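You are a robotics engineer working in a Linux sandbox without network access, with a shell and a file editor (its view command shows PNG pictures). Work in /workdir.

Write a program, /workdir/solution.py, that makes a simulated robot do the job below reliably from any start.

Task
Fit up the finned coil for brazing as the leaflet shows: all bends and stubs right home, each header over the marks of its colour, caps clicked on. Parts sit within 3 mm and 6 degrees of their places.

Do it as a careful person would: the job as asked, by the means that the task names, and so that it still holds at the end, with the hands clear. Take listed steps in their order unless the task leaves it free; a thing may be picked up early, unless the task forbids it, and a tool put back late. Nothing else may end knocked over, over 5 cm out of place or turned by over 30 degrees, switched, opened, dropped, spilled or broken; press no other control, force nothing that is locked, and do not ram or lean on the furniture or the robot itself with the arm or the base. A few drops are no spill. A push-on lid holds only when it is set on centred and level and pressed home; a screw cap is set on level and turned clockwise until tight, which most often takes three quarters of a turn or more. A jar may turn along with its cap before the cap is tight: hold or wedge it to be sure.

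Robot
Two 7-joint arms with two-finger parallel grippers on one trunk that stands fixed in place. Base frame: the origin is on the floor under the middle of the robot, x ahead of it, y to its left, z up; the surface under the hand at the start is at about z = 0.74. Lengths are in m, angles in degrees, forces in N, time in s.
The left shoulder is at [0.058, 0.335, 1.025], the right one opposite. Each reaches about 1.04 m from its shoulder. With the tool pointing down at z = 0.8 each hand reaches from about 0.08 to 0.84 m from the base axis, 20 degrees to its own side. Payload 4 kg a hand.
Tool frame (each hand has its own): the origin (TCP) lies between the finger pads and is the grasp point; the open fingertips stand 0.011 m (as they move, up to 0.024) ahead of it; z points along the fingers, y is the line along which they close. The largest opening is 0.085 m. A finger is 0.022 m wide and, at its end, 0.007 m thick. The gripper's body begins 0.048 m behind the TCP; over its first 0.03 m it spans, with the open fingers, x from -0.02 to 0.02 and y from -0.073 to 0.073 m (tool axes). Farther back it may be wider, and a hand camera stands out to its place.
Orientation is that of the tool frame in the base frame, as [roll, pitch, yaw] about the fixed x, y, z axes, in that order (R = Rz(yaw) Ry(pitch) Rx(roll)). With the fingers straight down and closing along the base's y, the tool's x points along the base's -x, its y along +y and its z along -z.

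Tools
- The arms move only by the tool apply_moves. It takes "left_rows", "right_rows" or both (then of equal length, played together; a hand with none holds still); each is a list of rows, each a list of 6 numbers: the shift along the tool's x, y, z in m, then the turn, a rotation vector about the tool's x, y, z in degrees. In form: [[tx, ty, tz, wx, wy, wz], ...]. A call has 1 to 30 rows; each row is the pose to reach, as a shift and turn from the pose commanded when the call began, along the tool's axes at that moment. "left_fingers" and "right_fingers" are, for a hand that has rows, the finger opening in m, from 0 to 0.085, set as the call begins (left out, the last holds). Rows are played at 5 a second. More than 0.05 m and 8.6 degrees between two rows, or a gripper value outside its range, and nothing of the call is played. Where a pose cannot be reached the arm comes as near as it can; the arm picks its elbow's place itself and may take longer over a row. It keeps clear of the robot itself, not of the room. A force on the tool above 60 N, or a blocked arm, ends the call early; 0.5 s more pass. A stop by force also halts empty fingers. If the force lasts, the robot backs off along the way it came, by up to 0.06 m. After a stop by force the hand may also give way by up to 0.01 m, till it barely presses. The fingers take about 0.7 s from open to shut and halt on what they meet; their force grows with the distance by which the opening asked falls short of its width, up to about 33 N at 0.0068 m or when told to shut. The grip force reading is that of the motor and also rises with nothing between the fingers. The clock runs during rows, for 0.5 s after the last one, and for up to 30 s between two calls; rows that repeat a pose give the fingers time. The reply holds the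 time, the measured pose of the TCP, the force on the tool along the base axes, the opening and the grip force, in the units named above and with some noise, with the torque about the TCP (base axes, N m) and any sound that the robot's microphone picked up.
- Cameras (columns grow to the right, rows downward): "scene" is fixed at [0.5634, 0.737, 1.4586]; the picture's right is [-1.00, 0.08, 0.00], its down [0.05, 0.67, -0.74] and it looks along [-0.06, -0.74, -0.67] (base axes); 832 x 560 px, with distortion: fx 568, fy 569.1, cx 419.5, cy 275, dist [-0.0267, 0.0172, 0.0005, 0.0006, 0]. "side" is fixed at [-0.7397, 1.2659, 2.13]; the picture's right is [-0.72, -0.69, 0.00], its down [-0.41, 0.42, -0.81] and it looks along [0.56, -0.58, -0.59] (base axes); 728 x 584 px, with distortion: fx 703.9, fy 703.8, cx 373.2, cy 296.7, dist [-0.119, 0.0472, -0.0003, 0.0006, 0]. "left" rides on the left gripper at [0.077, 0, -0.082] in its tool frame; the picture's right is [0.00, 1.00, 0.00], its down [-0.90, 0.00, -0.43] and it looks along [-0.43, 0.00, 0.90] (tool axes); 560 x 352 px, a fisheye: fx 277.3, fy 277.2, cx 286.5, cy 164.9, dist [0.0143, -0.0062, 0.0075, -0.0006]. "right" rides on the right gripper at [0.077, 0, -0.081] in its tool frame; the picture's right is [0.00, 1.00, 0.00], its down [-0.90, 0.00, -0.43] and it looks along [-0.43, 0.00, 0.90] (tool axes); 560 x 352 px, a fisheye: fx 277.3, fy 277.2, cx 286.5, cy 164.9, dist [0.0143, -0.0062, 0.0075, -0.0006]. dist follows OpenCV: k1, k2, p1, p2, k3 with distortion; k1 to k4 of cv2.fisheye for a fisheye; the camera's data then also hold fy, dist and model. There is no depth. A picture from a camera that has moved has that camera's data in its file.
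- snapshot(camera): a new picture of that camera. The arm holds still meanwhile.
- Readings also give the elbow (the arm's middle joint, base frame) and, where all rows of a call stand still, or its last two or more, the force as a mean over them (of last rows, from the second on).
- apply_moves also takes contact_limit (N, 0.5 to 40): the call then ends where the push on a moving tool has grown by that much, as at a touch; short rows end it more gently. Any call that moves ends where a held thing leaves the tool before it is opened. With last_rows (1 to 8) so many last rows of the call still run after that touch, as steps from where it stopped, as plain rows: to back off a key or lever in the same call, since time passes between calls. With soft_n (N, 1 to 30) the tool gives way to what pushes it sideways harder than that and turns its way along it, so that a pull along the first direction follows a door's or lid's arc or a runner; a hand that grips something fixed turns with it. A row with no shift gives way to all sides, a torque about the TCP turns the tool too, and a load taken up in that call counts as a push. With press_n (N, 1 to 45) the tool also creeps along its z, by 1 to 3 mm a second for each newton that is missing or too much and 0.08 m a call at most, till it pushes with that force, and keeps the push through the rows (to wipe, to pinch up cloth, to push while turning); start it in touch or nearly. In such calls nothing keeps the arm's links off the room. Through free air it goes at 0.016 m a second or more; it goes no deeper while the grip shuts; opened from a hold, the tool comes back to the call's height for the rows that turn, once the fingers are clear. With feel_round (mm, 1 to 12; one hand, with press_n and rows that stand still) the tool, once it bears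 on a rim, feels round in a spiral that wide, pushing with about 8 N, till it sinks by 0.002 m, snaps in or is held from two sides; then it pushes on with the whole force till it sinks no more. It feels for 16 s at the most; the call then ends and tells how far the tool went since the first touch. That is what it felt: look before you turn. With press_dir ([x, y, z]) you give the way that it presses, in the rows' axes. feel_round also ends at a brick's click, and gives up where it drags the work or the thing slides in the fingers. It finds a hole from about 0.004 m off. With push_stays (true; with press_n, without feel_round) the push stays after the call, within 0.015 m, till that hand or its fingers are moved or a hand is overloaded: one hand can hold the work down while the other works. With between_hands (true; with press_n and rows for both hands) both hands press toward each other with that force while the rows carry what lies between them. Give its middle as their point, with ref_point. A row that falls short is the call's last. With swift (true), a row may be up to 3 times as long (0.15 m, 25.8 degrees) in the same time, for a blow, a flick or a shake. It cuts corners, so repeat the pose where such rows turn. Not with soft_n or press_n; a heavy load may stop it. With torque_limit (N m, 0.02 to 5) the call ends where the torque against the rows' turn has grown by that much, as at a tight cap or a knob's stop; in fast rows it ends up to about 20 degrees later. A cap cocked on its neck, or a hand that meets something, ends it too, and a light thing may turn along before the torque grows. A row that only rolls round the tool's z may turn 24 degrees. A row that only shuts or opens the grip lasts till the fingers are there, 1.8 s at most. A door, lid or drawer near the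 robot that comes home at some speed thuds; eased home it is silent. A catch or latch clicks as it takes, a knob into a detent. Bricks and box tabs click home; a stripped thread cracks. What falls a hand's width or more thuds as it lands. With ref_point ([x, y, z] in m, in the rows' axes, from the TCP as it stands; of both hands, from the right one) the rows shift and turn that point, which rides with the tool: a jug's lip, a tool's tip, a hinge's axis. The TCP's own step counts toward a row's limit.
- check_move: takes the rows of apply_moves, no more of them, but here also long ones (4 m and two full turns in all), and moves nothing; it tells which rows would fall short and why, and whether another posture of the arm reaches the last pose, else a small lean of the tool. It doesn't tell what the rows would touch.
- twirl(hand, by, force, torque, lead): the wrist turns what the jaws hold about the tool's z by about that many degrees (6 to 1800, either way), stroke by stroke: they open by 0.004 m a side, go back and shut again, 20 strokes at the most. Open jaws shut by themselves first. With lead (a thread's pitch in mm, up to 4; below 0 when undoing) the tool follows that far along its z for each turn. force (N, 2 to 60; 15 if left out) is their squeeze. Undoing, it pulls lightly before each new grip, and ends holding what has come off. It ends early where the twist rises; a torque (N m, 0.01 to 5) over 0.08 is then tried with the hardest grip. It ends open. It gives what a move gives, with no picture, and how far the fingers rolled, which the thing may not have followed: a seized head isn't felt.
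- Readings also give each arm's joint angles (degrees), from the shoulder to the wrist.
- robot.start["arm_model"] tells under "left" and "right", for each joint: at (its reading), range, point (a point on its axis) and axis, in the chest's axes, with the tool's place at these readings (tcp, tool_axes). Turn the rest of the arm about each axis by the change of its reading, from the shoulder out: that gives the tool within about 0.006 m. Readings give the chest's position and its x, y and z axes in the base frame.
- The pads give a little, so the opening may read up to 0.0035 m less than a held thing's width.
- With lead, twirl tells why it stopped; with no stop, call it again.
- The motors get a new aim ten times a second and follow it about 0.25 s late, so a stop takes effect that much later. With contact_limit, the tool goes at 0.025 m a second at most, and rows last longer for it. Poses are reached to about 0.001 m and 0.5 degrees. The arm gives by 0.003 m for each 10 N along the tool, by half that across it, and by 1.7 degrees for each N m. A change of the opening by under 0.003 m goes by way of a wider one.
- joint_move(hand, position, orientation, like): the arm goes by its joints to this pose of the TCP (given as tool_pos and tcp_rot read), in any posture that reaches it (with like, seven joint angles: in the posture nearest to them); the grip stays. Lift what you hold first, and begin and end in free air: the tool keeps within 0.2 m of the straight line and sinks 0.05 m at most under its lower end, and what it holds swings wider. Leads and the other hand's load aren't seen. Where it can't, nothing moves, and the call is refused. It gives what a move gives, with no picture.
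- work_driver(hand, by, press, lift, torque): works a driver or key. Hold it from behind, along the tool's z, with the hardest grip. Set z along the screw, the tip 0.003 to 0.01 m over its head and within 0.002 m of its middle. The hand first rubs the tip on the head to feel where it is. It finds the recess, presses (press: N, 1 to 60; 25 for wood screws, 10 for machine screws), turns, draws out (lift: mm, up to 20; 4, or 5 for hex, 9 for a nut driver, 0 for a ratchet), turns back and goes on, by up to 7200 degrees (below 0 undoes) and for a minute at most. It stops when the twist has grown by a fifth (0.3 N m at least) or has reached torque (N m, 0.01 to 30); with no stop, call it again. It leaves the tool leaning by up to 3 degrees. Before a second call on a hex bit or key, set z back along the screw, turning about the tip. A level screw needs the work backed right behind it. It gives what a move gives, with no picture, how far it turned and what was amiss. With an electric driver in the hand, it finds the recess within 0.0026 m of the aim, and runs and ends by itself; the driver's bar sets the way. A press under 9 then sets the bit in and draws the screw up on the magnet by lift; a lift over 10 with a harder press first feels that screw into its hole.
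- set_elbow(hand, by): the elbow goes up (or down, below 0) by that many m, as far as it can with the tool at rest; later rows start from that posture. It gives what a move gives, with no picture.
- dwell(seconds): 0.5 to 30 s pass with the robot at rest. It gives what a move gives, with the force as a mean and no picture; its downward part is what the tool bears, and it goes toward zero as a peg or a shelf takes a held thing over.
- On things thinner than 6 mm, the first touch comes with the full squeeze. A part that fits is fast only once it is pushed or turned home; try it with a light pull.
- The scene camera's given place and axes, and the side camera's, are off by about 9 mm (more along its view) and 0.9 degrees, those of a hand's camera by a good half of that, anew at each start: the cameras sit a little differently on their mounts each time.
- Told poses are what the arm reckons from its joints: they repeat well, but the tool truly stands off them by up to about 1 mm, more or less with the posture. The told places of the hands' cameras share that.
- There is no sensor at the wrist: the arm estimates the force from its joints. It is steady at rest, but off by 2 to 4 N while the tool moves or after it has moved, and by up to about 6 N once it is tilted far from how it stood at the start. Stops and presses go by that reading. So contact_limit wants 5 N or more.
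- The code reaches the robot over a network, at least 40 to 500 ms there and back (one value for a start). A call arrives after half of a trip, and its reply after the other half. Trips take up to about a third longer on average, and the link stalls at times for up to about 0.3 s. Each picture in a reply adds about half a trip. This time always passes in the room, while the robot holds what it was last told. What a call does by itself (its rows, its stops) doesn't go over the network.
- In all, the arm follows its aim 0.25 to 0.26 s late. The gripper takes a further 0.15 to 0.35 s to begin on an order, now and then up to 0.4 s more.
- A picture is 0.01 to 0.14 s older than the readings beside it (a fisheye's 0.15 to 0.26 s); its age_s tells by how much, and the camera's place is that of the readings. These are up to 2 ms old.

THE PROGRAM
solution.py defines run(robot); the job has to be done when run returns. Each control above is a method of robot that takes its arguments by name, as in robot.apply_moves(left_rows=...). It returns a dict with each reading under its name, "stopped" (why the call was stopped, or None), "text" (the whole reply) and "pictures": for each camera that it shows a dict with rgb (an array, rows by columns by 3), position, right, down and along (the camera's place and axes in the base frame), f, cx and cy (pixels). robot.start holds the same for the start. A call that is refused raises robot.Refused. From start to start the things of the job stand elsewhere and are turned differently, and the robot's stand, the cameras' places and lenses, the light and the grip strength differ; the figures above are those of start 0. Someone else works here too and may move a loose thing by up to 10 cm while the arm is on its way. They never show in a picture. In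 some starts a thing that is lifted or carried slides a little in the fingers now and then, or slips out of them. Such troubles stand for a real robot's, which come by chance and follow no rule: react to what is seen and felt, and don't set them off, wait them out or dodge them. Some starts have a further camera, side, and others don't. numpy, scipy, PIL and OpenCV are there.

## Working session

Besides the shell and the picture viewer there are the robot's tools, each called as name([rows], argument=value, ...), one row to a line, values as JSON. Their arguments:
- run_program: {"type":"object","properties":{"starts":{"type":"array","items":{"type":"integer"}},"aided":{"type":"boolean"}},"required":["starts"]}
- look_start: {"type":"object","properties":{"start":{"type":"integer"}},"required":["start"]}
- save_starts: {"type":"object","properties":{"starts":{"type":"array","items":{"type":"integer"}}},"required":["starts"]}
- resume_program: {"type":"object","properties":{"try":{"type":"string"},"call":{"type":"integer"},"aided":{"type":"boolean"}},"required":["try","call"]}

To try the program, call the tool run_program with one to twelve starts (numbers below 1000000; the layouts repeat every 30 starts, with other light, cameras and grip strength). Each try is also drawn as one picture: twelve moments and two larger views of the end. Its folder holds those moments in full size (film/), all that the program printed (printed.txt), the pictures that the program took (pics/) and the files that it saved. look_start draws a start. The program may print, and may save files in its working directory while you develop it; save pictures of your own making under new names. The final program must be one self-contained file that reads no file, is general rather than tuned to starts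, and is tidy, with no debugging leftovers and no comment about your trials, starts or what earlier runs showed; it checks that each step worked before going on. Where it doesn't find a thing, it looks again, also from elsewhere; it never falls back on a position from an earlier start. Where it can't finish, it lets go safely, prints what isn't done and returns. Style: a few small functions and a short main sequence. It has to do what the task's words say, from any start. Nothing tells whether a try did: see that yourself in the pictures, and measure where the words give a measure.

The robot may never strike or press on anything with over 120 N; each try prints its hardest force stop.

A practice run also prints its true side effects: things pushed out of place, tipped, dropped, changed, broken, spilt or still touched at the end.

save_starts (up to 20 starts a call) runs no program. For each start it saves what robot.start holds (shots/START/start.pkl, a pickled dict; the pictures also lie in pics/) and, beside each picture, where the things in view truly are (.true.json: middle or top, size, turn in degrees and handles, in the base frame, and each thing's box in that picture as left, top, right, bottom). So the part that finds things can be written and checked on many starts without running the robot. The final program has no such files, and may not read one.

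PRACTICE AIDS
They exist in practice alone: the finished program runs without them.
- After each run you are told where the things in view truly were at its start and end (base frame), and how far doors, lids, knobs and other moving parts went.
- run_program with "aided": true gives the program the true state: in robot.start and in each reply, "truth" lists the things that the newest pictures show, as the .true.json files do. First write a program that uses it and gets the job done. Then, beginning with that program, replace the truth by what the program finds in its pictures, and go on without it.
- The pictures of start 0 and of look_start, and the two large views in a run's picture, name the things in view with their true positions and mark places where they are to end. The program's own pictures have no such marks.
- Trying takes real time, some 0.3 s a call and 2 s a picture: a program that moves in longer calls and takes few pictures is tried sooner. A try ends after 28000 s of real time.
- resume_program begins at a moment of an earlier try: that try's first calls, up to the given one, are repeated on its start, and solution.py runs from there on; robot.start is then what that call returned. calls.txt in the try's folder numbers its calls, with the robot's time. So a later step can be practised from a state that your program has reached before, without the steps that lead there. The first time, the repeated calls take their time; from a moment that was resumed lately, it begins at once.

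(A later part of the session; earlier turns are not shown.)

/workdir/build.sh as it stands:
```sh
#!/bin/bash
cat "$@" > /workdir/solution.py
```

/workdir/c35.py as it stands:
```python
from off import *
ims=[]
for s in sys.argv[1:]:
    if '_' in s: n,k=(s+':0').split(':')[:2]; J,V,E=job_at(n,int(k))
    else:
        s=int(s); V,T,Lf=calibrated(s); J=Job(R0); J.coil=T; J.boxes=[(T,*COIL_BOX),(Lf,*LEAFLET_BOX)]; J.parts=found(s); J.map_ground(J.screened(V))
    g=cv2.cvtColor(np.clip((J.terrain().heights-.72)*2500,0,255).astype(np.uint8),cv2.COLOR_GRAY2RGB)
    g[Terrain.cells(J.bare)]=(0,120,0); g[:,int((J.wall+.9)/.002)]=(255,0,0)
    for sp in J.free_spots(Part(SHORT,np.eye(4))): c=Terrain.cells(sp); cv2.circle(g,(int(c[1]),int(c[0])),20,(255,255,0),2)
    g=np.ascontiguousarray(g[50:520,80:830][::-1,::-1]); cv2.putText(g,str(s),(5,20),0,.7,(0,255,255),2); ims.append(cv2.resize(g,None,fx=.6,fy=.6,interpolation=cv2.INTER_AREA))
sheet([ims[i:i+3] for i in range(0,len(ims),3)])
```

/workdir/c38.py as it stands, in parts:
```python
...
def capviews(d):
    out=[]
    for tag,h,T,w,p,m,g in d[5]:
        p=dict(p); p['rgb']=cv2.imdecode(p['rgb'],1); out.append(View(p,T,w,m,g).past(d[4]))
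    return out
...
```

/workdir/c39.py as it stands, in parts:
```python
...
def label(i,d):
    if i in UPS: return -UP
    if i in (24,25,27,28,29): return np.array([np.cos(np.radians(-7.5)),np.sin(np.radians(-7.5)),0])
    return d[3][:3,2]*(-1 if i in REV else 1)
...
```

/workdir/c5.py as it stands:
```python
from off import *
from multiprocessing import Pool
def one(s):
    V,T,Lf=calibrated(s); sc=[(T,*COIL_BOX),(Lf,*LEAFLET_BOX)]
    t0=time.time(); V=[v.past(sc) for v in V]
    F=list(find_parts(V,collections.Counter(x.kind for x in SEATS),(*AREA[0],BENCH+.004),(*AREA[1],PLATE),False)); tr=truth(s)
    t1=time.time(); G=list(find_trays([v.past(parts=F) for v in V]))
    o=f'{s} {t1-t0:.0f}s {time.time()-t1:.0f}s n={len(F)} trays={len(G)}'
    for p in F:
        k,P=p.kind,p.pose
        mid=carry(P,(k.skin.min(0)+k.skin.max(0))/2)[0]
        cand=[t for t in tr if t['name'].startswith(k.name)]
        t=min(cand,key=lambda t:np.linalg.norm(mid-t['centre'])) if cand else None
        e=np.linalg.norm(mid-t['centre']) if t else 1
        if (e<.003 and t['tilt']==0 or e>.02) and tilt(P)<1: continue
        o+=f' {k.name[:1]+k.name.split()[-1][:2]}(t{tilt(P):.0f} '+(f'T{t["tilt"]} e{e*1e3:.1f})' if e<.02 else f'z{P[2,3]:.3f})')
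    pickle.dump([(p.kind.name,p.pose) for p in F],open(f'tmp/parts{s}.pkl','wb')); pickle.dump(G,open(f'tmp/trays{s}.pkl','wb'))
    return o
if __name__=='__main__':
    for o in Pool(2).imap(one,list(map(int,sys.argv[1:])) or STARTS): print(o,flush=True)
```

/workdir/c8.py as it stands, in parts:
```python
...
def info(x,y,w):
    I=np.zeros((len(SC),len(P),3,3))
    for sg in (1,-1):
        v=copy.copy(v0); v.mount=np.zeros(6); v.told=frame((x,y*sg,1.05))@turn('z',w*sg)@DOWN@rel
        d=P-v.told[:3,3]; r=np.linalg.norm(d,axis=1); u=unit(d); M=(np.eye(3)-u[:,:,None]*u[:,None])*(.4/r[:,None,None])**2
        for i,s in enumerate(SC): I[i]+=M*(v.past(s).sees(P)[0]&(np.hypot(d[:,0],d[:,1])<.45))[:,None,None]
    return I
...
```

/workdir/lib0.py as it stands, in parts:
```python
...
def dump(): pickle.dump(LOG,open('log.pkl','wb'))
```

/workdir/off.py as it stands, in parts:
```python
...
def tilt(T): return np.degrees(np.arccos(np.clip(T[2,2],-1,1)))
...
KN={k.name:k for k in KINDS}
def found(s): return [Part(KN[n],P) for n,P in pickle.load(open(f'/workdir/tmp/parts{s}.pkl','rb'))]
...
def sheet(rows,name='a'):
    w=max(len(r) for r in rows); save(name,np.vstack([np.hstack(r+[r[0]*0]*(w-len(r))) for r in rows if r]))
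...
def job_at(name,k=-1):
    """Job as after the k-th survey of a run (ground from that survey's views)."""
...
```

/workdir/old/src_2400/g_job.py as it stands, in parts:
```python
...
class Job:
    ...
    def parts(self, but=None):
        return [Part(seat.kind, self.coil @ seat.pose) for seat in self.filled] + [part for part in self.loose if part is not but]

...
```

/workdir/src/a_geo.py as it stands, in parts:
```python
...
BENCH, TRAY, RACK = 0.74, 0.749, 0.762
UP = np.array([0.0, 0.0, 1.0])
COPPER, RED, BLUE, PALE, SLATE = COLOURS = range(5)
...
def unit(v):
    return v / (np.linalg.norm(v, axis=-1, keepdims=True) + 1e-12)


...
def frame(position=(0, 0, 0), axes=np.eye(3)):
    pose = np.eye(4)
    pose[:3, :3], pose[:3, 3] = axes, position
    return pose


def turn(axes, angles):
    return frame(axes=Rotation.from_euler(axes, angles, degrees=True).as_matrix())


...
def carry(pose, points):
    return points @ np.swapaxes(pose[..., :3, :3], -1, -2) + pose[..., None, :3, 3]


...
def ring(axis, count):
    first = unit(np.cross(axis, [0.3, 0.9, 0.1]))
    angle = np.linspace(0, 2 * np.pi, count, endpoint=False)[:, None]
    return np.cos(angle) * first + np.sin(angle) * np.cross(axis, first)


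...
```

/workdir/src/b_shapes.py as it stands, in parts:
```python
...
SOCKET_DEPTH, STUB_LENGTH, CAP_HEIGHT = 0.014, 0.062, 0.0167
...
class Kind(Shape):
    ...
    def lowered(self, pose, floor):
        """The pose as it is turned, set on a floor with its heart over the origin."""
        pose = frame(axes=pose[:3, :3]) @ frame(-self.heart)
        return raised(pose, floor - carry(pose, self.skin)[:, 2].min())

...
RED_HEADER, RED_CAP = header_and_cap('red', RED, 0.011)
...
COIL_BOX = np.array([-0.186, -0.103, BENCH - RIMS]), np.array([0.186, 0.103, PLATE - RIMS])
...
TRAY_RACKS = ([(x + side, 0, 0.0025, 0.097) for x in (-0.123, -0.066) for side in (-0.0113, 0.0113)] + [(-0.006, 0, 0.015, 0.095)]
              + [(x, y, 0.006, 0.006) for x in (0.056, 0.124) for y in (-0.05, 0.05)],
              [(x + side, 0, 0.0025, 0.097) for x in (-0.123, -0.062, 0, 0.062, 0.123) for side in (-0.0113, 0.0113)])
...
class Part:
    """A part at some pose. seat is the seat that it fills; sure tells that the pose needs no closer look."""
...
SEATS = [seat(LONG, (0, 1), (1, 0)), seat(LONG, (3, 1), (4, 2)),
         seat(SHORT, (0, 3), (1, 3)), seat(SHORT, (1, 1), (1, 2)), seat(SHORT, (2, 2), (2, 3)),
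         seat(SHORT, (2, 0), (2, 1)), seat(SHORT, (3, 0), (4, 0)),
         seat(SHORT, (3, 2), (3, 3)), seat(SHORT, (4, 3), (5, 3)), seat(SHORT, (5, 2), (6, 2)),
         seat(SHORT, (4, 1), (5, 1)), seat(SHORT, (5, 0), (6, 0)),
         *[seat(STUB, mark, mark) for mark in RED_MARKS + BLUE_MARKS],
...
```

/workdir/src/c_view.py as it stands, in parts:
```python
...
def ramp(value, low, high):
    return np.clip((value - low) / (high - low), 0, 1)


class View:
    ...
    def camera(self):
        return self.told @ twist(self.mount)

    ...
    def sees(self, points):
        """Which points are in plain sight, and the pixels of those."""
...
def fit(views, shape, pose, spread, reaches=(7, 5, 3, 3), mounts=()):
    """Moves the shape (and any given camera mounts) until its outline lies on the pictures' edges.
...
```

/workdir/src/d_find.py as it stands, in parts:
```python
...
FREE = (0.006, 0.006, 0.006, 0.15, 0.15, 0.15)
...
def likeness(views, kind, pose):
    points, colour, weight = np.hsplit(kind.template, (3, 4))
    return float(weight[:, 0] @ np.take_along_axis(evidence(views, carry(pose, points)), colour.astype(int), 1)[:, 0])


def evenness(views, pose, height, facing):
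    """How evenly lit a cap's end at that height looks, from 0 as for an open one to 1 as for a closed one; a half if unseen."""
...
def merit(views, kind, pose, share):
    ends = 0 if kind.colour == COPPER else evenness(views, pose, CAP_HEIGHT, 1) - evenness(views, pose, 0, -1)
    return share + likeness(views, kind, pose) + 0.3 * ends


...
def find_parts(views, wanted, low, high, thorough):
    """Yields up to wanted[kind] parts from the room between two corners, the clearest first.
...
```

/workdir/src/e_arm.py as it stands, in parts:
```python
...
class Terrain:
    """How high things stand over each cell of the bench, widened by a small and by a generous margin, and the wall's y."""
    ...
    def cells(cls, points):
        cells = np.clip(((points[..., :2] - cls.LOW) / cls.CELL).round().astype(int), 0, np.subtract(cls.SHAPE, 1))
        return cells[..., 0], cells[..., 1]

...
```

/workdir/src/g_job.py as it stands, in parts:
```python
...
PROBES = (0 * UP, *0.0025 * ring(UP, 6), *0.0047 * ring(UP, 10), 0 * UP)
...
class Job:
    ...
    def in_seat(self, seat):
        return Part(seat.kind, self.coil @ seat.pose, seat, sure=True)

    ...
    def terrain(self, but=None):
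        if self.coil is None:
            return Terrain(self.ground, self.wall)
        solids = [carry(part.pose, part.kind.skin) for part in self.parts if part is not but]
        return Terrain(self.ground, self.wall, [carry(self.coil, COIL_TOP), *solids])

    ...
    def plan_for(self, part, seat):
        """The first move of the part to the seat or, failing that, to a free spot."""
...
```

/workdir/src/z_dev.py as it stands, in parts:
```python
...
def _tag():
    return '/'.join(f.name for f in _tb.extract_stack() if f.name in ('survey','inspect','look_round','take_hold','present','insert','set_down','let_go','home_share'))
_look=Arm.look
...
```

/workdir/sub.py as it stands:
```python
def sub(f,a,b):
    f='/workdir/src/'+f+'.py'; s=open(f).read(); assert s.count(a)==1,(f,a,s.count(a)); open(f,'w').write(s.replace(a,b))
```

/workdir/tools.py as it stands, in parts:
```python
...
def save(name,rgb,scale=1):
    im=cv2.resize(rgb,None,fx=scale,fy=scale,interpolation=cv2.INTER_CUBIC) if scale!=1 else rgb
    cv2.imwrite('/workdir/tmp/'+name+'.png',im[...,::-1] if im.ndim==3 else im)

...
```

View /workdir/tmp/a.png

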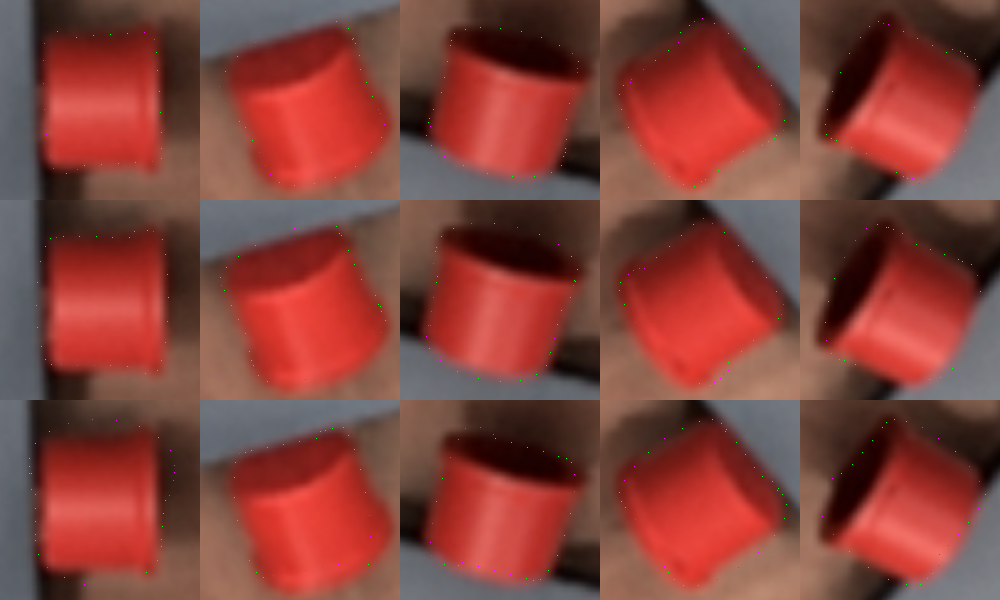

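```bash
cd /workdir && cat > c51.py <<'EOF'
from c39 import *
def feats(views,pose):
    o=[]
    for end,(height,sg) in enumerate(((CAP_HEIGHT,1),(0,-1))):
        disc=carry(pose,height*UP+np.vstack([r*ring(UP,16) for r in (.003,.006,.009)]))
        for v in views:
            seen,px=v.sees(disc); f=sg*unit(v.camera[:3,3]-disc[0])@pose[:3,2]
            if seen.all() and f>.1:
                L=np.log(v.rgb[px].sum(1)+12); sk=carry(pose,RED_CAP.skin); s2,p2=v.sees(sk); B=np.percentile(np.log(v.rgb[p2].sum(1)+12),75)
                o.append((end,f,*(np.percentile(L,(15,30,50,70,85))-B),tilt(pose)))
    return o
def one(i):
    if i==32: return []
    d=c38.D[i]; k=KN[d[2]]; z=label(i,d); out=[]
    def fr(views,kind,starts,enough):
        fits=[fit(views,kind,s,FREE) for s in starts]; good=[f for f in fits if f[0][:3,2]@z>.85]
        P,sh=max(good or fits,key=lambda f:f[1])
        if good and not out: out.extend((*x,i,k.colour) for x in feats(views,P))
        return P,sh
    off.fit_resting=fr; h=Part(k,d[3]).heart
    list(find_parts(c38.capviews(d),collections.Counter([k]),np.maximum(h-.05,(-1,-1,BENCH)),h+.04,True)); return out
if __name__=='__main__':
    A=np.array(sum(Pool(2).map(one,range(len(c38.D))),[])); np.save('tmp/capf.npy',A)
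    im=np.full((500,1500,3),255,np.uint8)
    for a in A:
        col=(255,0,0) if a[0] else (0,0,255) if a[7]>45 else (150,200,255)
        for j,(x,y) in enumerate(((a[1],(a[6]-a[2])/2),(a[1],-a[2]/2.5),(-a[2]/2.5,(a[6]-a[2])/2))): cv2.circle(im,(int(j*500+20+x*460),int(480-y*460)),3,col,-1)
    save('a',im)
EOF
OMP_NUM_THREADS=1 OPENBLAS_NUM_THREADS=1 python c51.py
```

```text
(no output)
```

View /workdir/tmp/a.png

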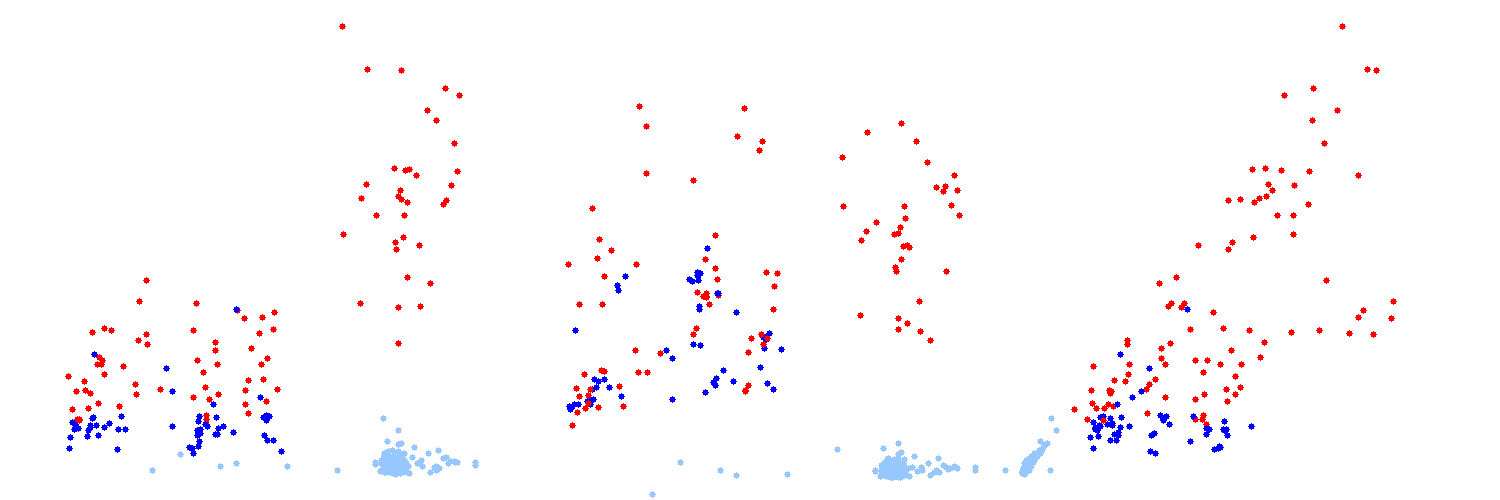

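```bash
cd /workdir && python - <<'EOF'
from sub import sub
sub('d_find','@ pose[:3, 2] > 0.35:','@ pose[:3, 2] > 0.15:')
sub('d_find','ramp(np.mean(spreads), 0.4, 0.1)','ramp(np.mean(spreads), 0.5, 0.15)')
sub('d_find','0.3 * ends','0.4 * ends')
EOF
export OMP_NUM_THREADS=1 OPENBLAS_NUM_THREADS=1; python c39.py | awk '{m=$0; sub(/.*margin /,"",m); split(m,a," "); if (a[1]<0.25) print substr($0,1,70)}'; python c5.py
```

```text
 0 start0 red  err   0 t  0 share 0.78 margin 0.17 closed [0.08 0.07 0
 1 start0 blue err   0 t  0 share 0.78 margin 0.23 closed [0.08 0.05 0
 4 start3 red  err   0 t  0 share 0.93 margin 0.21 closed [0.06 0.04] 
 5 start3 blue err   0 t  0 share 0.79 margin 0.09 closed [0.07 0.04 0
 6 start8 red  err   0 t  0 share 0.92 margin 0.20 closed [0.09 0.09] 
 7 start8 blue err   0 t  0 share 0.93 margin 0.22 closed [0.06 0.1 ] 
12 start14 blue err   0 t  0 share 0.78 margin 0.10 closed [0.08 0.03 
13 start17 red  err   0 t  0 share 0.77 margin 0.20 closed [0.14 0.03 
17 start29 red  err   0 t  0 share 0.77 margin 0.19 closed [0.04 0.11 
19 start9 red  err  83 t 90 share 0.50 margin -0.00 closed [] open [0.
21 start9 blue err   0 t  0 share 0.67 margin 0.13 closed [0.05 0.1  0
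24 start15 red  err   1 t 90 share 0.78 margin 0.18 closed [] open [0.
27 start15 red  err   8 t 90 share 0.84 margin 0.22 closed [0.19] open
28 start15 red  err   8 t 90 share 0.82 margin 0.24 closed [0.27] open
29 start15 red  err   8 t 90 share 0.77 margin 0.23 closed [] open [0.
32 start16 red  err  90 t 90 share 0.90 margin -0.75 closed [0.22 0.43
34 start16 red  err   0 t180 share 0.78 margin 0.15 closed [] open [1.
38 start2 red  err   0 t  0 share 0.85 margin 0.15 closed [0.13 0.03 0
39 start2 blue err   0 t  0 share 0.78 margin 0.19 closed [0.11 0.1  0
48 start22 red  err   0 t 90 share 0.79 margin 0.06 closed [] open [1.
54 start25 red  err   2 t 90 share 0.64 margin 0.16 closed [] open [0.
56 start25 red  err   0 t180 share 0.70 margin 0.18 closed [] open [1.
58 start25 red  err   0 t180 share 0.72 margin 0.23 closed [] open [1.
61 start25 red  err   0 t180 share 0.66 margin 0.16 closed [] open [0.
66 start25 red  err   0 t180 share 0.67 margin 0.16 closed [] open [1.
0 10s 8s n=20 trays=2 bhe(t6 z0.745) sbe(t3 T0 e1.3) sbe(t5 T0 e1.6)
1 9s 3s n=20 trays=2 sbe(t11 T11 e0.4) sst(t90 T90 e1.8) sst(t90 T90 e1.7) rca(t19 z0.746)
2 9s 3s n=20 trays=2 sst(t95 z0.750)
3 9s 3s n=20 trays=2 sst(t29 T31 e2.1)
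4 8s 3s n=20 trays=2 bca(t180 z0.776)
5 9s 3s n=20 trays=2 bhe(t5 z0.746) bca(t180 z0.776)
6 9s 3s n=20 trays=2 bhe(t6 z0.746) sbe(t11 T12 e1.4) rca(t18 z0.743) bca(t4 z0.760)
7 10s 3s n=20 trays=2 sst(t0 T0 e3.3) sst(t90 T90 e1.1)
8 9s 3s n=20 trays=2 bhe(t6 z0.746) lbe(t7 T7 e1.3)
9 9s 2s n=20 trays=2 bca(t180 z0.775)
10 9s 2s n=20 trays=2 lbe(t8 T7 e1.4) rca(t90 z0.768)
11 8s 3s n=20 trays=2 bhe(t7 z0.746)
12 11s 3s n=20 trays=2 bhe(t99 z0.759) sst(t96 T90 e2.4) sst(t90 z0.746)
29 12s 2s n=20 trays=2 sst(t96 z0.753) bca(t172 z0.777) sst(t0 T0 e3.7)
```

```bash
cd /workdir && python - <<'EOF'
from sub import sub
sub('d_find','''def merit(views, kind, pose, share):
    ends = 0 if kind.colour == COPPER else evenness(views, pose, CAP_HEIGHT, 1) - evenness(views, pose, 0, -1)
    return share + likeness(views, kind, pose) + 0.4 * ends
''','''def right_way_round(views, kind, pose, share):
    """A cap's fit, or the one end for end, whichever has its closed end where the pictures show it."""
    fits = (pose, share), fit(views, kind, pose @ frame(CAP_HEIGHT * UP) @ turn('y', 180), FREE, (3, 3))
    return max(fits, key=lambda found: 2 * found[1] + evenness(views, found[0], CAP_HEIGHT, 1) - evenness(views, found[0], 0, -1))
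''')
sub('d_find','''    pose, share = max(fits, key=lambda found: merit(views, kind, *found))
''','''    pose, share = max(fits, key=lambda found: found[1] + likeness(views, kind, found[0]))
    if kind.colour != COPPER:
        pose, share = right_way_round(views, kind, pose, share)
''')
EOF
cat > c52.py <<'EOF'
from c39 import *
_r=right_way_round
def one(i):
    d=c38.D[i]; k=KN[d[2]]; z=label(i,d); info=[]
    def fr(views,kind,starts,enough):
        fits=[fit(views,kind,s,FREE) for s in starts]; M=[f[1]+likeness(views,kind,f[0]) for f in fits]
        good=[m for m,f in zip(M,fits) if abs(f[0][:3,2]@z)>.85]; bad=[m for m,f in zip(M,fits) if abs(f[0][:3,2]@z)<.7]
        P,sh=_fr(views,kind,starts,enough); Q,s2=fit(views, kind, P @ frame(CAP_HEIGHT * UP) @ turn('y', 180), FREE, (3, 3))
        sc=lambda P,s:2*s+evenness(views,P,CAP_HEIGHT,1)-evenness(views,P,0,-1)
        e=np.degrees(np.arccos(np.clip(P[:3,2]@z,-1,1))); m1=max(good+[0])-max(bad+[0]); m2=sc(P,sh)-sc(Q,s2)
        info.append((e>15 or m1<.06 or m2<.4,f'err {e:3.0f} t{tilt(P):3.0f} share {sh:.2f} axis margin {m1:.2f} flip margin {m2:.2f}')); return P,sh
    off.fit_resting=fr; h=Part(k,d[3]).heart
    list(find_parts(c38.capviews(d),collections.Counter([k]),np.maximum(h-.05,(-1,-1,BENCH)),h+.04,True))
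    return f'{i:2d} {d[0][4:]} {k.name[:4]} '+info[0][1] if info[0][0] else ''
_fr=fit_resting
if __name__=='__main__':
    for o in Pool(2).imap(one,range(len(c38.D))):
        if o: print(o)
EOF
export OMP_NUM_THREADS=1 OPENBLAS_NUM_THREADS=1; python c52.py
```

```text
19 start9 red  err   0 t 90 share 0.74 axis margin 0.25 flip margin 0.39
23 start15 red  err  20 t 90 share 0.75 axis margin 0.21 flip margin 2.14
32 start16 red  err  90 t 90 share 0.90 axis margin -0.38 flip margin 2.23
```

```bash
cd /workdir && sed -i "s/'set_down','let_go','home_share'))/'set_down','let_go','home_share'))/" src/z_dev.py && ./build.sh src/*.py && python -c "import solution" && rm -f dev.txt; python -m pyflakes solution.py 2>/dev/null | head
```

```text
(no output)
```

run_program(starts=[19,25,26,27,28,22])

```text
start 19: the program ran to its end; ended at 1955 s after 1378 calls; force stops 0; side effects: none; picture: runs/020_start19/film.png
truly, at the start (base frame, m): finned coil middle [0.488, 0.144, 0.792], turned -84.0 degrees; short bend middle [0.324, 0.52, 0.776], turned -90.0 degrees; short bend middle [0.324, 0.42, 0.776], turned -90.0 degrees; short bend middle [0.386, 0.52, 0.776], turned -90.0 degrees; short bend middle [0.386, 0.42, 0.776], turned -90.0 degrees; short bend middle [0.448, 0.52, 0.776], turned -90.0 degrees; short bend middle [0.448, 0.42, 0.776], turned -90.0 degrees; short bend middle [0.51, 0.52, 0.776], turned -90.0 degrees; short bend middle [0.51, 0.42, 0.776], turned -90.0 degrees; short bend middle [0.572, 0.52, 0.776], turned -90.0 degrees; short bend middle [0.572, 0.42, 0.776], turned -90.0 degrees; long bend middle [0.324, -0.14, 0.776], turned -90.0 degrees; long bend middle [0.382, -0.14, 0.776], turned -90.0 degrees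; stub tube middle [0.64, 0.174, 0.771], turned -126.0 degrees; stub tube middle [0.326, 0.024, 0.771], turned 61.0 degrees; stub tube middle [0.65, -0.236, 0.771], turned 125.0 degrees
truly, at the end (base frame, m): finned coil middle [0.488, 0.144, 0.792], turned -84.0 degrees; short bend middle [0.571, 0.077, 0.857], turned 96.0 degrees; short bend middle [0.478, 0.243, 0.857], turned -174.0 degrees; short bend middle [0.527, 0.022, 0.857], turned -83.0 degrees; short bend middle [0.433, 0.188, 0.857], turned -174.0 degrees; short bend middle [0.417, 0.11, 0.857], turned 96.0 degrees; short bend middle [0.549, 0.276, 0.857], turned 96.0 degrees; short bend middle [0.428, 0.011, 0.857], turned -84.0 degrees; short bend middle [0.538, 0.149, 0.857], turned 6.0 degrees; short bend middle [0.472, 0.066, 0.857], turned -84.0 degrees; short bend middle [0.533, 0.199, 0.857], turned 6.0 degrees; long bend middle [0.491, 0.119, 0.857], turned -39.0 degrees; long bend middle [0.425, 0.262, 0.857], turned 51.0 degrees; stub tube middle [0.497, 0.295, 0.861], turned -15.0 degrees; stub tube middle [0.398, 0.284, 0.861], turned -41.0 degrees; stub tube middle [0.579, 0.003, 0.861], turned -31.0 degrees
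Looking again: the right arm was held up, or lost its load
Looking again: the right arm was held up, or lost its load
All parts are home.
views 167 real 1221 cpu 82 mem 420 elbow -0.37

start 25: the program ran to its end; ended at 2226 s after 1547 calls; force stops 0; side effects: none; picture: runs/020_start25/film.png
truly, at the start (base frame, m): finned coil middle [0.518, -0.005, 0.792], turned -90.0 degrees; short bend middle [0.352, 0.357, 0.776], turned -83.0 degrees; short bend middle [0.364, 0.258, 0.776], turned -83.0 degrees; short bend middle [0.414, 0.364, 0.776], turned -83.0 degrees; short bend middle [0.426, 0.265, 0.776], turned -83.0 degrees; short bend middle [0.476, 0.371, 0.776], turned -83.0 degrees; short bend middle [0.487, 0.272, 0.776], turned -83.0 degrees; short bend middle [0.537, 0.378, 0.776], turned -83.0 degrees; short bend middle [0.549, 0.279, 0.776], turned -83.0 degrees; short bend middle [0.599, 0.385, 0.776], turned -83.0 degrees; short bend middle [0.61, 0.286, 0.776], turned -83.0 degrees; long bend middle [0.374, -0.29, 0.776], turned -90.0 degrees; long bend middle [0.432, -0.29, 0.776], turned -90.0 degrees; stub tube middle [0.703, 0.041, 0.771], turned -17.0 degrees; stub tube middle [0.669, -0.144, 0.771], turned 23.0 degrees; stub tube middle [0.327, -0.241, 0.771], turned -140.0 degrees
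truly, at the end (base frame, m): finned coil middle [0.518, -0.005, 0.792], turned -90.0 degrees; short bend middle [0.493, -0.08, 0.857], turned 90.0 degrees; short bend middle [0.593, -0.08, 0.857], turned 90.0 degrees; short bend middle [0.443, -0.13, 0.857], turned -90.0 degrees; short bend middle [0.543, -0.13, 0.857], turned -90.0 degrees; short bend middle [0.568, -0.005, 0.857], turned 0.0 degrees; short bend middle [0.468, 0.045, 0.857], turned -180.0 degrees; short bend middle [0.443, -0.03, 0.857], turned 90.0 degrees; short bend middle [0.568, 0.045, 0.857], turned 0.0 degrees; short bend middle [0.518, 0.095, 0.857], turned 0.0 degrees; short bend middle [0.593, 0.12, 0.857], turned -90.0 degrees; long bend middle [0.468, 0.12, 0.857], turned -135.0 degrees; long bend middle [0.518, -0.03, 0.857], turned 135.0 degrees; stub tube middle [0.543, 0.145, 0.861], turned -79.0 degrees; stub tube middle [0.593, -0.155, 0.861], turned 124.0 degrees; stub tube middle [0.493, -0.155, 0.861], turned -62.0 degrees
Looking again: the right arm was held up, or lost its load
Looking again: the right arm was held up, or lost its load
All parts are home.
views 190 real 1372 cpu 97 mem 422 elbow -0.47

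start 26: the program ran to its end; ended at 5241 s after 3409 calls; force stops 0; side effects: none; picture: runs/020_start26/film.png
truly, at the start (base frame, m): finned coil middle [0.498, 0.043, 0.792], turned -88.0 degrees; short bend middle [0.375, 0.428, 0.776], turned -94.0 degrees; short bend middle [0.368, 0.328, 0.776], turned -94.0 degrees; short bend middle [0.437, 0.423, 0.776], turned -94.0 degrees; short bend middle [0.429, 0.323, 0.776], turned -94.0 degrees; short bend middle [0.499, 0.419, 0.776], turned -94.0 degrees; short bend middle [0.491, 0.319, 0.776], turned -94.0 degrees; short bend middle [0.56, 0.414, 0.776], turned -94.0 degrees; short bend middle [0.553, 0.315, 0.776], turned -94.0 degrees; short bend middle [0.622, 0.41, 0.776], turned -94.0 degrees; short bend middle [0.615, 0.31, 0.776], turned -94.0 degrees; long bend middle [0.374, -0.24, 0.776], turned -90.0 degrees; long bend middle [0.432, -0.24, 0.776], turned -90.0 degrees; stub tube middle [0.31, -0.304, 0.771], turned -76.0 degrees; stub tube middle [0.602, -0.328, 0.78], turned -168.0 degrees; stub tube middle [0.683, -0.324, 0.771], turned -140.0 degrees
truly, at the end (base frame, m): finned coil middle [0.498, 0.043, 0.792], turned -88.0 degrees; short bend middle [0.428, -0.085, 0.857], turned -88.0 degrees; short bend middle [0.528, -0.081, 0.857], turned 92.0 degrees; short bend middle [0.576, -0.029, 0.857], turned -88.0 degrees; short bend middle [0.476, -0.033, 0.857], turned 92.0 degrees; short bend middle [0.424, 0.015, 0.857], turned -88.0 degrees; short bend middle [0.446, 0.091, 0.857], turned -178.0 degrees; short bend middle [0.546, 0.095, 0.857], turned 2.0 degrees; short bend middle [0.548, 0.045, 0.857], turned -178.0 degrees; short bend middle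 [0.494, 0.143, 0.857], turned 2.0 degrees; short bend middle [0.568, 0.17, 0.857], turned -88.0 degrees; long bend middle [0.444, 0.166, 0.857], turned -133.0 degrees; long bend middle [0.499, 0.018, 0.857], turned 137.0 degrees; stub tube middle [0.479, -0.108, 0.861], turned -54.0 degrees; stub tube middle [0.517, 0.194, 0.861], turned 127.0 degrees; stub tube middle [0.644, 0.023, 0.748], turned -4.0 degrees
Looking again: the right arm was held up, or lost its load
Looking again: no grip leads the stub to its place
Looking again: no grip leads the stub to its place
Looking again: no grip leads the stub to its place
Looking again: no grip leads the stub to its place
Looking again: no grip leads the stub to its place
Looking again: no grip leads the stub to its place
Looking again: no grip leads the stub to its place
Looking again: no grip leads the stub to its place
Looking again: no grip leads the stub to its place
Looking again: no grip leads the stub to its place
Looking again: no grip leads the stub to its place
Looking again: no grip leads the stub to its place
Looking again: no grip leads the stub to its place
Not fitted: {'stub': 1, 'red header': 1, 'blue header': 1, 'red cap': 1, 'blue cap': 1}
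views 494 real 3018 cpu 338 mem 502 elbow -0.39

start 27: the program ran to its end; ended at 1435 s after 959 calls; force stops 0; side effects: none; picture: runs/020_start27/film.png
truly, at the start (base frame, m): finned coil middle [0.536, 0.002, 0.792], turned -89.0 degrees; short bend middle [0.409, 0.362, 0.776], turned -86.0 degrees; short bend middle [0.417, 0.262, 0.776], turned -86.0 degrees; short bend middle [0.471, 0.367, 0.776], turned -86.0 degrees; short bend middle [0.479, 0.267, 0.776], turned -86.0 degrees; short bend middle [0.533, 0.371, 0.776], turned -86.0 degrees; short bend middle [0.541, 0.272, 0.776], turned -86.0 degrees; short bend middle [0.595, 0.376, 0.776], turned -86.0 degrees; short bend middle [0.602, 0.276, 0.776], turned -86.0 degrees; short bend middle [0.657, 0.381, 0.776], turned -86.0 degrees; short bend middle [0.664, 0.281, 0.776], turned -86.0 degrees; long bend middle [0.389, -0.302, 0.772], turned 105.0 degrees; long bend middle [0.482, -0.29, 0.776], turned -90.0 degrees; stub tube middle [0.713, -0.496, 0.771], turned 58.0 degrees; stub tube middle [0.459, -0.467, 0.771], turned -37.0 degrees; stub tube middle [0.619, -0.216, 0.771], turned -166.0 degrees
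truly, at the end (base frame, m): finned coil middle [0.536, 0.002, 0.792], turned -89.0 degrees; short bend middle [0.485, 0.051, 0.857], turned 1.0 degrees; short bend middle [0.534, 0.102, 0.857], turned 1.0 degrees; short bend middle [0.585, 0.053, 0.857], turned 1.0 degrees; short bend middle [0.609, 0.128, 0.857], turned 91.0 degrees; short bend middle [0.563, -0.123, 0.857], turned -89.0 degrees; short bend middle [0.461, -0.025, 0.857], turned -89.0 degrees; short bend middle [0.612, -0.072, 0.857], turned -89.0 degrees; short bend middle [0.586, 0.003, 0.857], turned -179.0 degrees; short bend middle [0.463, -0.124, 0.857], turned -89.0 degrees; short bend middle [0.512, -0.074, 0.857], turned -89.0 degrees; long bend middle [0.484, 0.126, 0.857], turned -134.0 degrees; long bend middle [0.536, -0.023, 0.857], turned -44.0 degrees; stub tube middle [0.614, -0.147, 0.861], turned 40.0 degrees; stub tube middle [0.558, 0.152, 0.861], turned 76.0 degrees; stub tube middle [0.514, -0.149, 0.861], turned -170.0 degrees
All parts are home.
views 107 real 890 cpu 51 mem 391 elbow -0.47

start 28: the program ran to its end; ended at 2123 s after 1341 calls; force stops 0; side effects: none; picture: runs/020_start28/film.png
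truly, at the start (base frame, m): finned coil middle [0.427, 0.134, 0.792], turned -86.0 degrees; short bend middle [0.324, 0.52, 0.776], turned -90.0 degrees; short bend middle [0.324, 0.42, 0.776], turned -90.0 degrees; short bend middle [0.386, 0.52, 0.776], turned -90.0 degrees; short bend middle [0.386, 0.42, 0.776], turned -90.0 degrees; short bend middle [0.448, 0.52, 0.776], turned -90.0 degrees; short bend middle [0.448, 0.42, 0.776], turned -90.0 degrees; short bend middle [0.51, 0.52, 0.776], turned -90.0 degrees; short bend middle [0.51, 0.42, 0.776], turned -90.0 degrees; short bend middle [0.572, 0.52, 0.776], turned -90.0 degrees; short bend middle [0.572, 0.42, 0.776], turned -90.0 degrees; long bend middle [0.324, -0.14, 0.776], turned -90.0 degrees; long bend middle [0.382, -0.14, 0.776], turned -90.0 degrees; stub tube middle [0.276, 0.079, 0.771], turned -168.0 degrees; stub tube middle [0.273, -0.368, 0.771], turned -118.0 degrees; stub tube middle [0.282, 0.014, 0.771], turned 108.0 degrees
truly, at the end (base frame, m): finned coil middle [0.427, 0.134, 0.792], turned -86.0 degrees; short bend middle [0.374, 0.181, 0.857], turned -176.0 degrees; short bend middle [0.421, 0.234, 0.857], turned 4.0 degrees; short bend middle [0.507, 0.064, 0.857], turned 94.0 degrees; short bend middle [0.474, 0.187, 0.857], turned -176.0 degrees; short bend middle [0.477, 0.137, 0.857], turned -176.0 degrees; short bend middle [0.494, 0.264, 0.857], turned 94.0 degrees; short bend middle [0.407, 0.058, 0.857], turned -86.0 degrees; short bend middle [0.354, 0.104, 0.857], turned -86.0 degrees; short bend middle [0.461, 0.011, 0.857], turned -86.0 degrees; short bend middle [0.361, 0.004, 0.857], turned -86.0 degrees; long bend middle [0.429, 0.109, 0.857], turned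 -41.0 degrees; long bend middle [0.369, 0.256, 0.857], turned 49.0 degrees; stub tube middle [0.443, 0.285, 0.861], turned 67.0 degrees; stub tube middle [0.512, -0.01, 0.861], turned -73.0 degrees; stub tube middle [0.343, 0.279, 0.861], turned -120.0 degrees
Looking again: the left arm was held up, or lost its load
All parts are home.
views 150 real 1275 cpu 78 mem 389 elbow -0.36

start 22: the program ran to its end; ended at 1456 s after 1015 calls; force stops 0; side effects: none; picture: runs/020_start22/film.png
truly, at the start (base frame, m): finned coil middle [0.491, -0.059, 0.792], turned -97.0 degrees; short bend middle [0.374, 0.32, 0.776], turned -90.0 degrees; short bend middle [0.374, 0.22, 0.776], turned -90.0 degrees; short bend middle [0.436, 0.32, 0.776], turned -90.0 degrees; short bend middle [0.436, 0.22, 0.776], turned -90.0 degrees; short bend middle [0.498, 0.32, 0.776], turned -90.0 degrees; short bend middle [0.498, 0.22, 0.776], turned -90.0 degrees; short bend middle [0.56, 0.32, 0.776], turned -90.0 degrees; short bend middle [0.56, 0.22, 0.776], turned -90.0 degrees; short bend middle [0.622, 0.32, 0.776], turned -90.0 degrees; short bend middle [0.622, 0.22, 0.776], turned -90.0 degrees; long bend middle [0.374, -0.34, 0.776], turned -90.0 degrees; long bend middle [0.432, -0.34, 0.776], turned -90.0 degrees; stub tube middle [0.324, -0.139, 0.771], turned -85.0 degrees; stub tube middle [0.643, -0.085, 0.771], turned 19.0 degrees; stub tube middle [0.516, -0.303, 0.78], turned -19.0 degrees
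truly, at the end (base frame, m): finned coil middle [0.491, -0.059, 0.792], turned -97.0 degrees; short bend middle [0.457, -0.13, 0.857], turned 83.0 degrees; short bend middle [0.581, 0.056, 0.857], turned -97.0 degrees; short bend middle [0.504, 0.041, 0.857], turned 173.0 degrees; short bend middle [0.448, -0.003, 0.857], turned 173.0 degrees; short bend middle [0.401, -0.174, 0.857], turned -97.0 degrees; short bend middle [0.556, -0.143, 0.857], turned -97.0 degrees; short bend middle [0.5, -0.186, 0.857], turned -97.0 degrees; short bend middle [0.547, -0.015, 0.857], turned 173.0 degrees; short bend middle [0.541, -0.065, 0.857], turned -7.0 degrees; short bend middle [0.413, -0.075, 0.857], turned -97.0 degrees; long bend middle [0.488, -0.084, 0.857], turned -52.0 degrees; long bend middle [0.457, 0.071, 0.857], turned -142.0 degrees; stub tube middle [0.535, 0.087, 0.861], turned 76.0 degrees; stub tube middle [0.435, 0.099, 0.861], turned 174.0 degrees; stub tube middle [0.448, -0.205, 0.861], turned 127.0 degrees
All parts are home.
views 109 real 930 cpu 58 mem 393 elbow -0.53
```

```bash
cd /workdir; grep -v "home_share\|push_home\|release/grip" runs/020_start26/dev.txt | sed -n '/seat 14/,$p' | head -30 | cut -c1-250; python c35.py 020_start26:2; cp tmp/a.png tmp/b.png
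```

```text
seat 14 stub right cost 9.7 direct True from [ 0.3085 -0.303   0.7389] lean 0 tool lean 15/15 home z 0.8873 real 746
   take_hold stub v81 share 0.66 d [ 0.5 -1.4 -0.  -0.1  0.1  0. ] gap 1.5
      1189.2 take_hold/grip [ 0.3103 -0.3031  0.7958] F [0.6, -0.5, 0.7] w 0.0158  
   insert coil v82 share 0.75 d [ 0.7 -0.2  0.  -0.   0.  -0.1] 
   lower insert -1.3 off [-0.4 -0.3]
   inspect stub v83-87 lean 90 90 gap 0.5
TROUBLE no grip leads the stub to its place [0.644439   0.02345334 0.74781806] after v 87
   find_work coil v* share 0.74 d [-2.   2.8  0.  -0.  -0.  -0.9] 
SURVEY v88-115 filled 15 loose 5 real 945 [('stub', [0.647, 0.054, 0.747], 90), ('red cap', [0.33, -0.36, 0.749], 90), ('blue cap', [0.427, -0.341, 0.761], 6)]
   inspect stub v116-120 lean 90 90 gap 0.5
TROUBLE no grip leads the stub to its place [0.64428433 0.02347429 0.74781498] after v 120
   find_work coil v* share 0.76 d [-2.  -2.1  0.  -0.   0.  -0.9] 
SURVEY v121-149 filled 15 loose 5 real 1131 [('stub', [0.642, -0.008, 0.747], 90), ('red cap', [0.33, -0.359, 0.749], 90), ('blue cap', [0.427, -0.342, 0.761], 0)]
   inspect stub v150-154 lean 90 90 gap 0.4
TROUBLE no grip leads the stub to its place [0.64433499 0.02331656 0.74751369] after v 154
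   find_work coil v* share 0.75 d [-2.  -2.1  0.  -0.   0.  -0.9] 
SURVEY v155-183 filled 15 loose 5 real 1318 [('stub', [0.642, -0.008, 0.747], 90), ('red cap', [0.33, -0.359, 0.75], 90), ('blue cap', [0.426, -0.342, 0.76], 0)]
   inspect stub v184-188 lean 90 90 gap 0.4
TROUBLE no grip leads the stub to its place [0.64442454 0.02317557 0.74764457] after v 188
   find_work coil v* share 0.75 d [-2.  -2.1  0.  -0.  -0.  -0.9] 
SURVEY v189-217 filled 15 loose 5 real 1501 [('stub', [0.647, 0.054, 0.747], 90), ('blue cap', [0.426, -0.341, 0.761], 7), ('red cap', [0.33, -0.359, 0.749], 90)]
   inspect stub v218-222 lean 90 90 gap 0.6
TROUBLE no grip leads the stub to its place [0.64433462 0.02339463 0.74782931] after v 222
   find_work coil v* share 0.74 d [-2.  -2.3  0.  -0.  -0.  -0.9] 
SURVEY v223-251 filled 15 loose 5 real 1683 [('stub', [0.642, -0.008, 0.748], 90), ('red cap', [0.33, -0.36, 0.749], 90), ('blue cap', [0.427, -0.342, 0.76], 0)]
   inspect stub v252-256 lean 90 90 gap 0.5
TROUBLE no grip leads the stub to its place [0.6443572  0.02341907 0.74712906] after v 256
   find_work coil v* share 0.76 d [-1.9  2.9  0.  -0.  -0.  -0.9] 
SURVEY v257-284 filled 15 loose 5 real 1860 [('stub', [0.647, 0.054, 0.747], 90), ('red cap', [0.33, -0.359, 0.75], 90), ('blue cap', [0.427, -0.341, 0.761], 6)]
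   inspect stub v285-289 lean 90 90 gap 0.4
```

View /workdir/runs/020_start26/film.png

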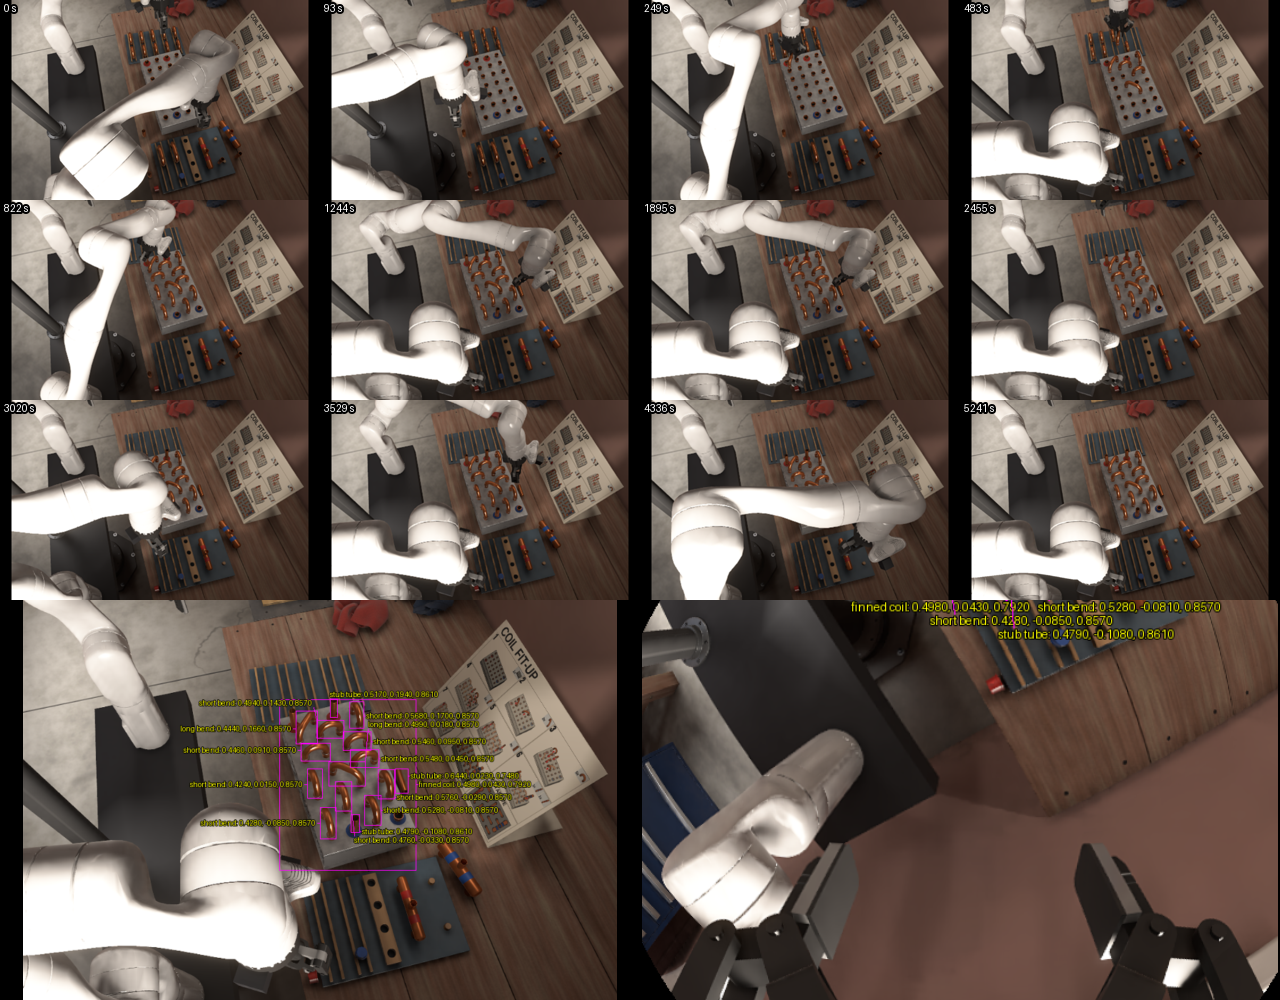

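View /workdir/tmp/b.png

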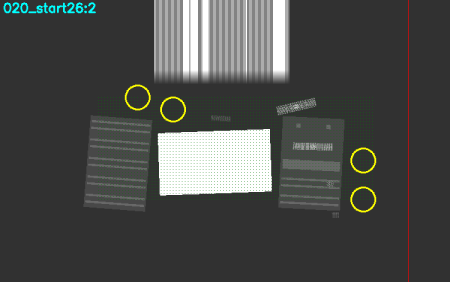

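```bash
cd /workdir && cat > c53.py <<'EOF'
from off import *
from multiprocessing import Pool
JOBS=['020_start26','020_start28','020_start27','020_start25']
SEAT={'stub':14,'short bend':8,'long bend':1,'red cap':18,'blue header':17}
_J={}
def job(n):
    if n not in _J: _J[n]=job_at(n,0)[0]; _J[n].all=_J[n].parts
    return _J[n]
def case(a):
    n,kn,seed=a; J=job(n); k=KN[kn]; rng=np.random.default_rng(seed); i=SEAT[kn]
    J.parts=[J.in_seat(s) for s in SEATS[:i]]+[p for p in J.all if p.kind in [s.kind for s in SEATS[i+1:]] and p.kind is not k]
    T=J.terrain()
    for _ in range(1000):
        side=rng.random(); d=rng.random()*.09
        p=(rng.uniform(-.22,.22),rng.choice((-1,1))*(.103+d)) if side<.65 else (rng.choice((-1,1))*(.186+d),rng.uniform(-.14,.14))
        xy=carry(J.coil,np.array([[*p,0]]))[0,:2]
        lean=90 if 'cap' not in kn else rng.choice((0,90,90,180)); lean=85 if 'header' in kn else lean
        P=frame((*xy,0))@k.lowered(turn('xz',(lean,rng.uniform(0,360))),BENCH); S=carry(P,k.skin)
        gap=(S[:,2]-T.heights[T.cells(S)]).min()
        if gap>-.0005 and xy[0]>J.bare[:,0].min()-.05: break
    part=Part(k,P,sure=True); J.parts.append(part); t0=time.time(); np.random.seed(seed)
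    m=J.plan_for(part,SEATS[i]); Sl=carry(np.linalg.inv(J.coil),S); wall=np.linalg.norm(np.maximum(abs(Sl[:,:2])-COIL_BOX[1][:2],0),axis=1).min()
    return n,kn,P,m.cost,m.direct,wall,time.time()-t0,seed
if __name__=='__main__':
    N=int(sys.argv[1]); kinds=sys.argv[2:] or list(SEAT)
    for n in JOBS: job(n)
    R=Pool(2).map(case,[(n,kn,s+1000*j) for j,n in enumerate(JOBS) for kn in kinds for s in range(N)],4); pickle.dump(R,open('tmp/mc.pkl','wb'))
    for kn in kinds:
        r=[x for x in R if x[1]==kn]; print(kn,len(r),'fail',sum(np.isinf(x[3]) for x in r),'direct',sum(x[4] is not None and bool(x[4]) for x in r),f't {np.mean([x[6] for x in r]):.1f}','walls',sorted(round(x[5]*1e3) for x in r if np.isinf(x[3])))
    ims=[]
    for n in JOBS:
        J=job(n); J.parts=[]; g=cv2.cvtColor(np.clip((J.terrain().heights-.72)*1500,0,160).astype(np.uint8),cv2.COLOR_GRAY2RGB)
        for x in sorted(R,key=lambda x:x[3]):
            if x[0]==n: g[Terrain.cells(carry(x[2],KN[x[1]].cores[:,:3]))]=(255,60,60) if np.isinf(x[3]) else (0,200,0)
        g=np.ascontiguousarray(g[100:420,270:700][::-1,::-1]); ims.append(cv2.resize(g,None,fx=1.4,fy=1.4,interpolation=cv2.INTER_NEAREST))
    sheet([ims[:2],ims[2:]])
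EOF
rm -f tmp/g_0*; export OMP_NUM_THREADS=1 OPENBLAS_NUM_THREADS=1; time python c53.py 25
```

```text
stub 100 fail 30 direct 25 t 1.4 walls [2, 3, 3, 4, 4, 6, 6, 7, 7, 8, 9, 9, 10, 12, 15, 15, 17, 17, 18, 18, 20, 22, 23, 23, 27, 30, 31, 33, 38, 51]
short bend 100 fail 3 direct 0 t 0.3 walls [6, 9, 22]
long bend 100 fail 2 direct 0 t 0.3 walls [2, 15]
red cap 100 fail 32 direct 32 t 1.3 walls [2, 3, 4, 5, 5, 6, 6, 7, 7, 8, 9, 9, 10, 10, 12, 12, 13, 14, 14, 14, 15, 15, 18, 18, 18, 19, 20, 24, 25, 36, 36, 51]
blue header 100 fail 0 direct 22 t 0.3 walls []
real	3m14.047s
user	6m9.744s
sys	0m1.035s
```

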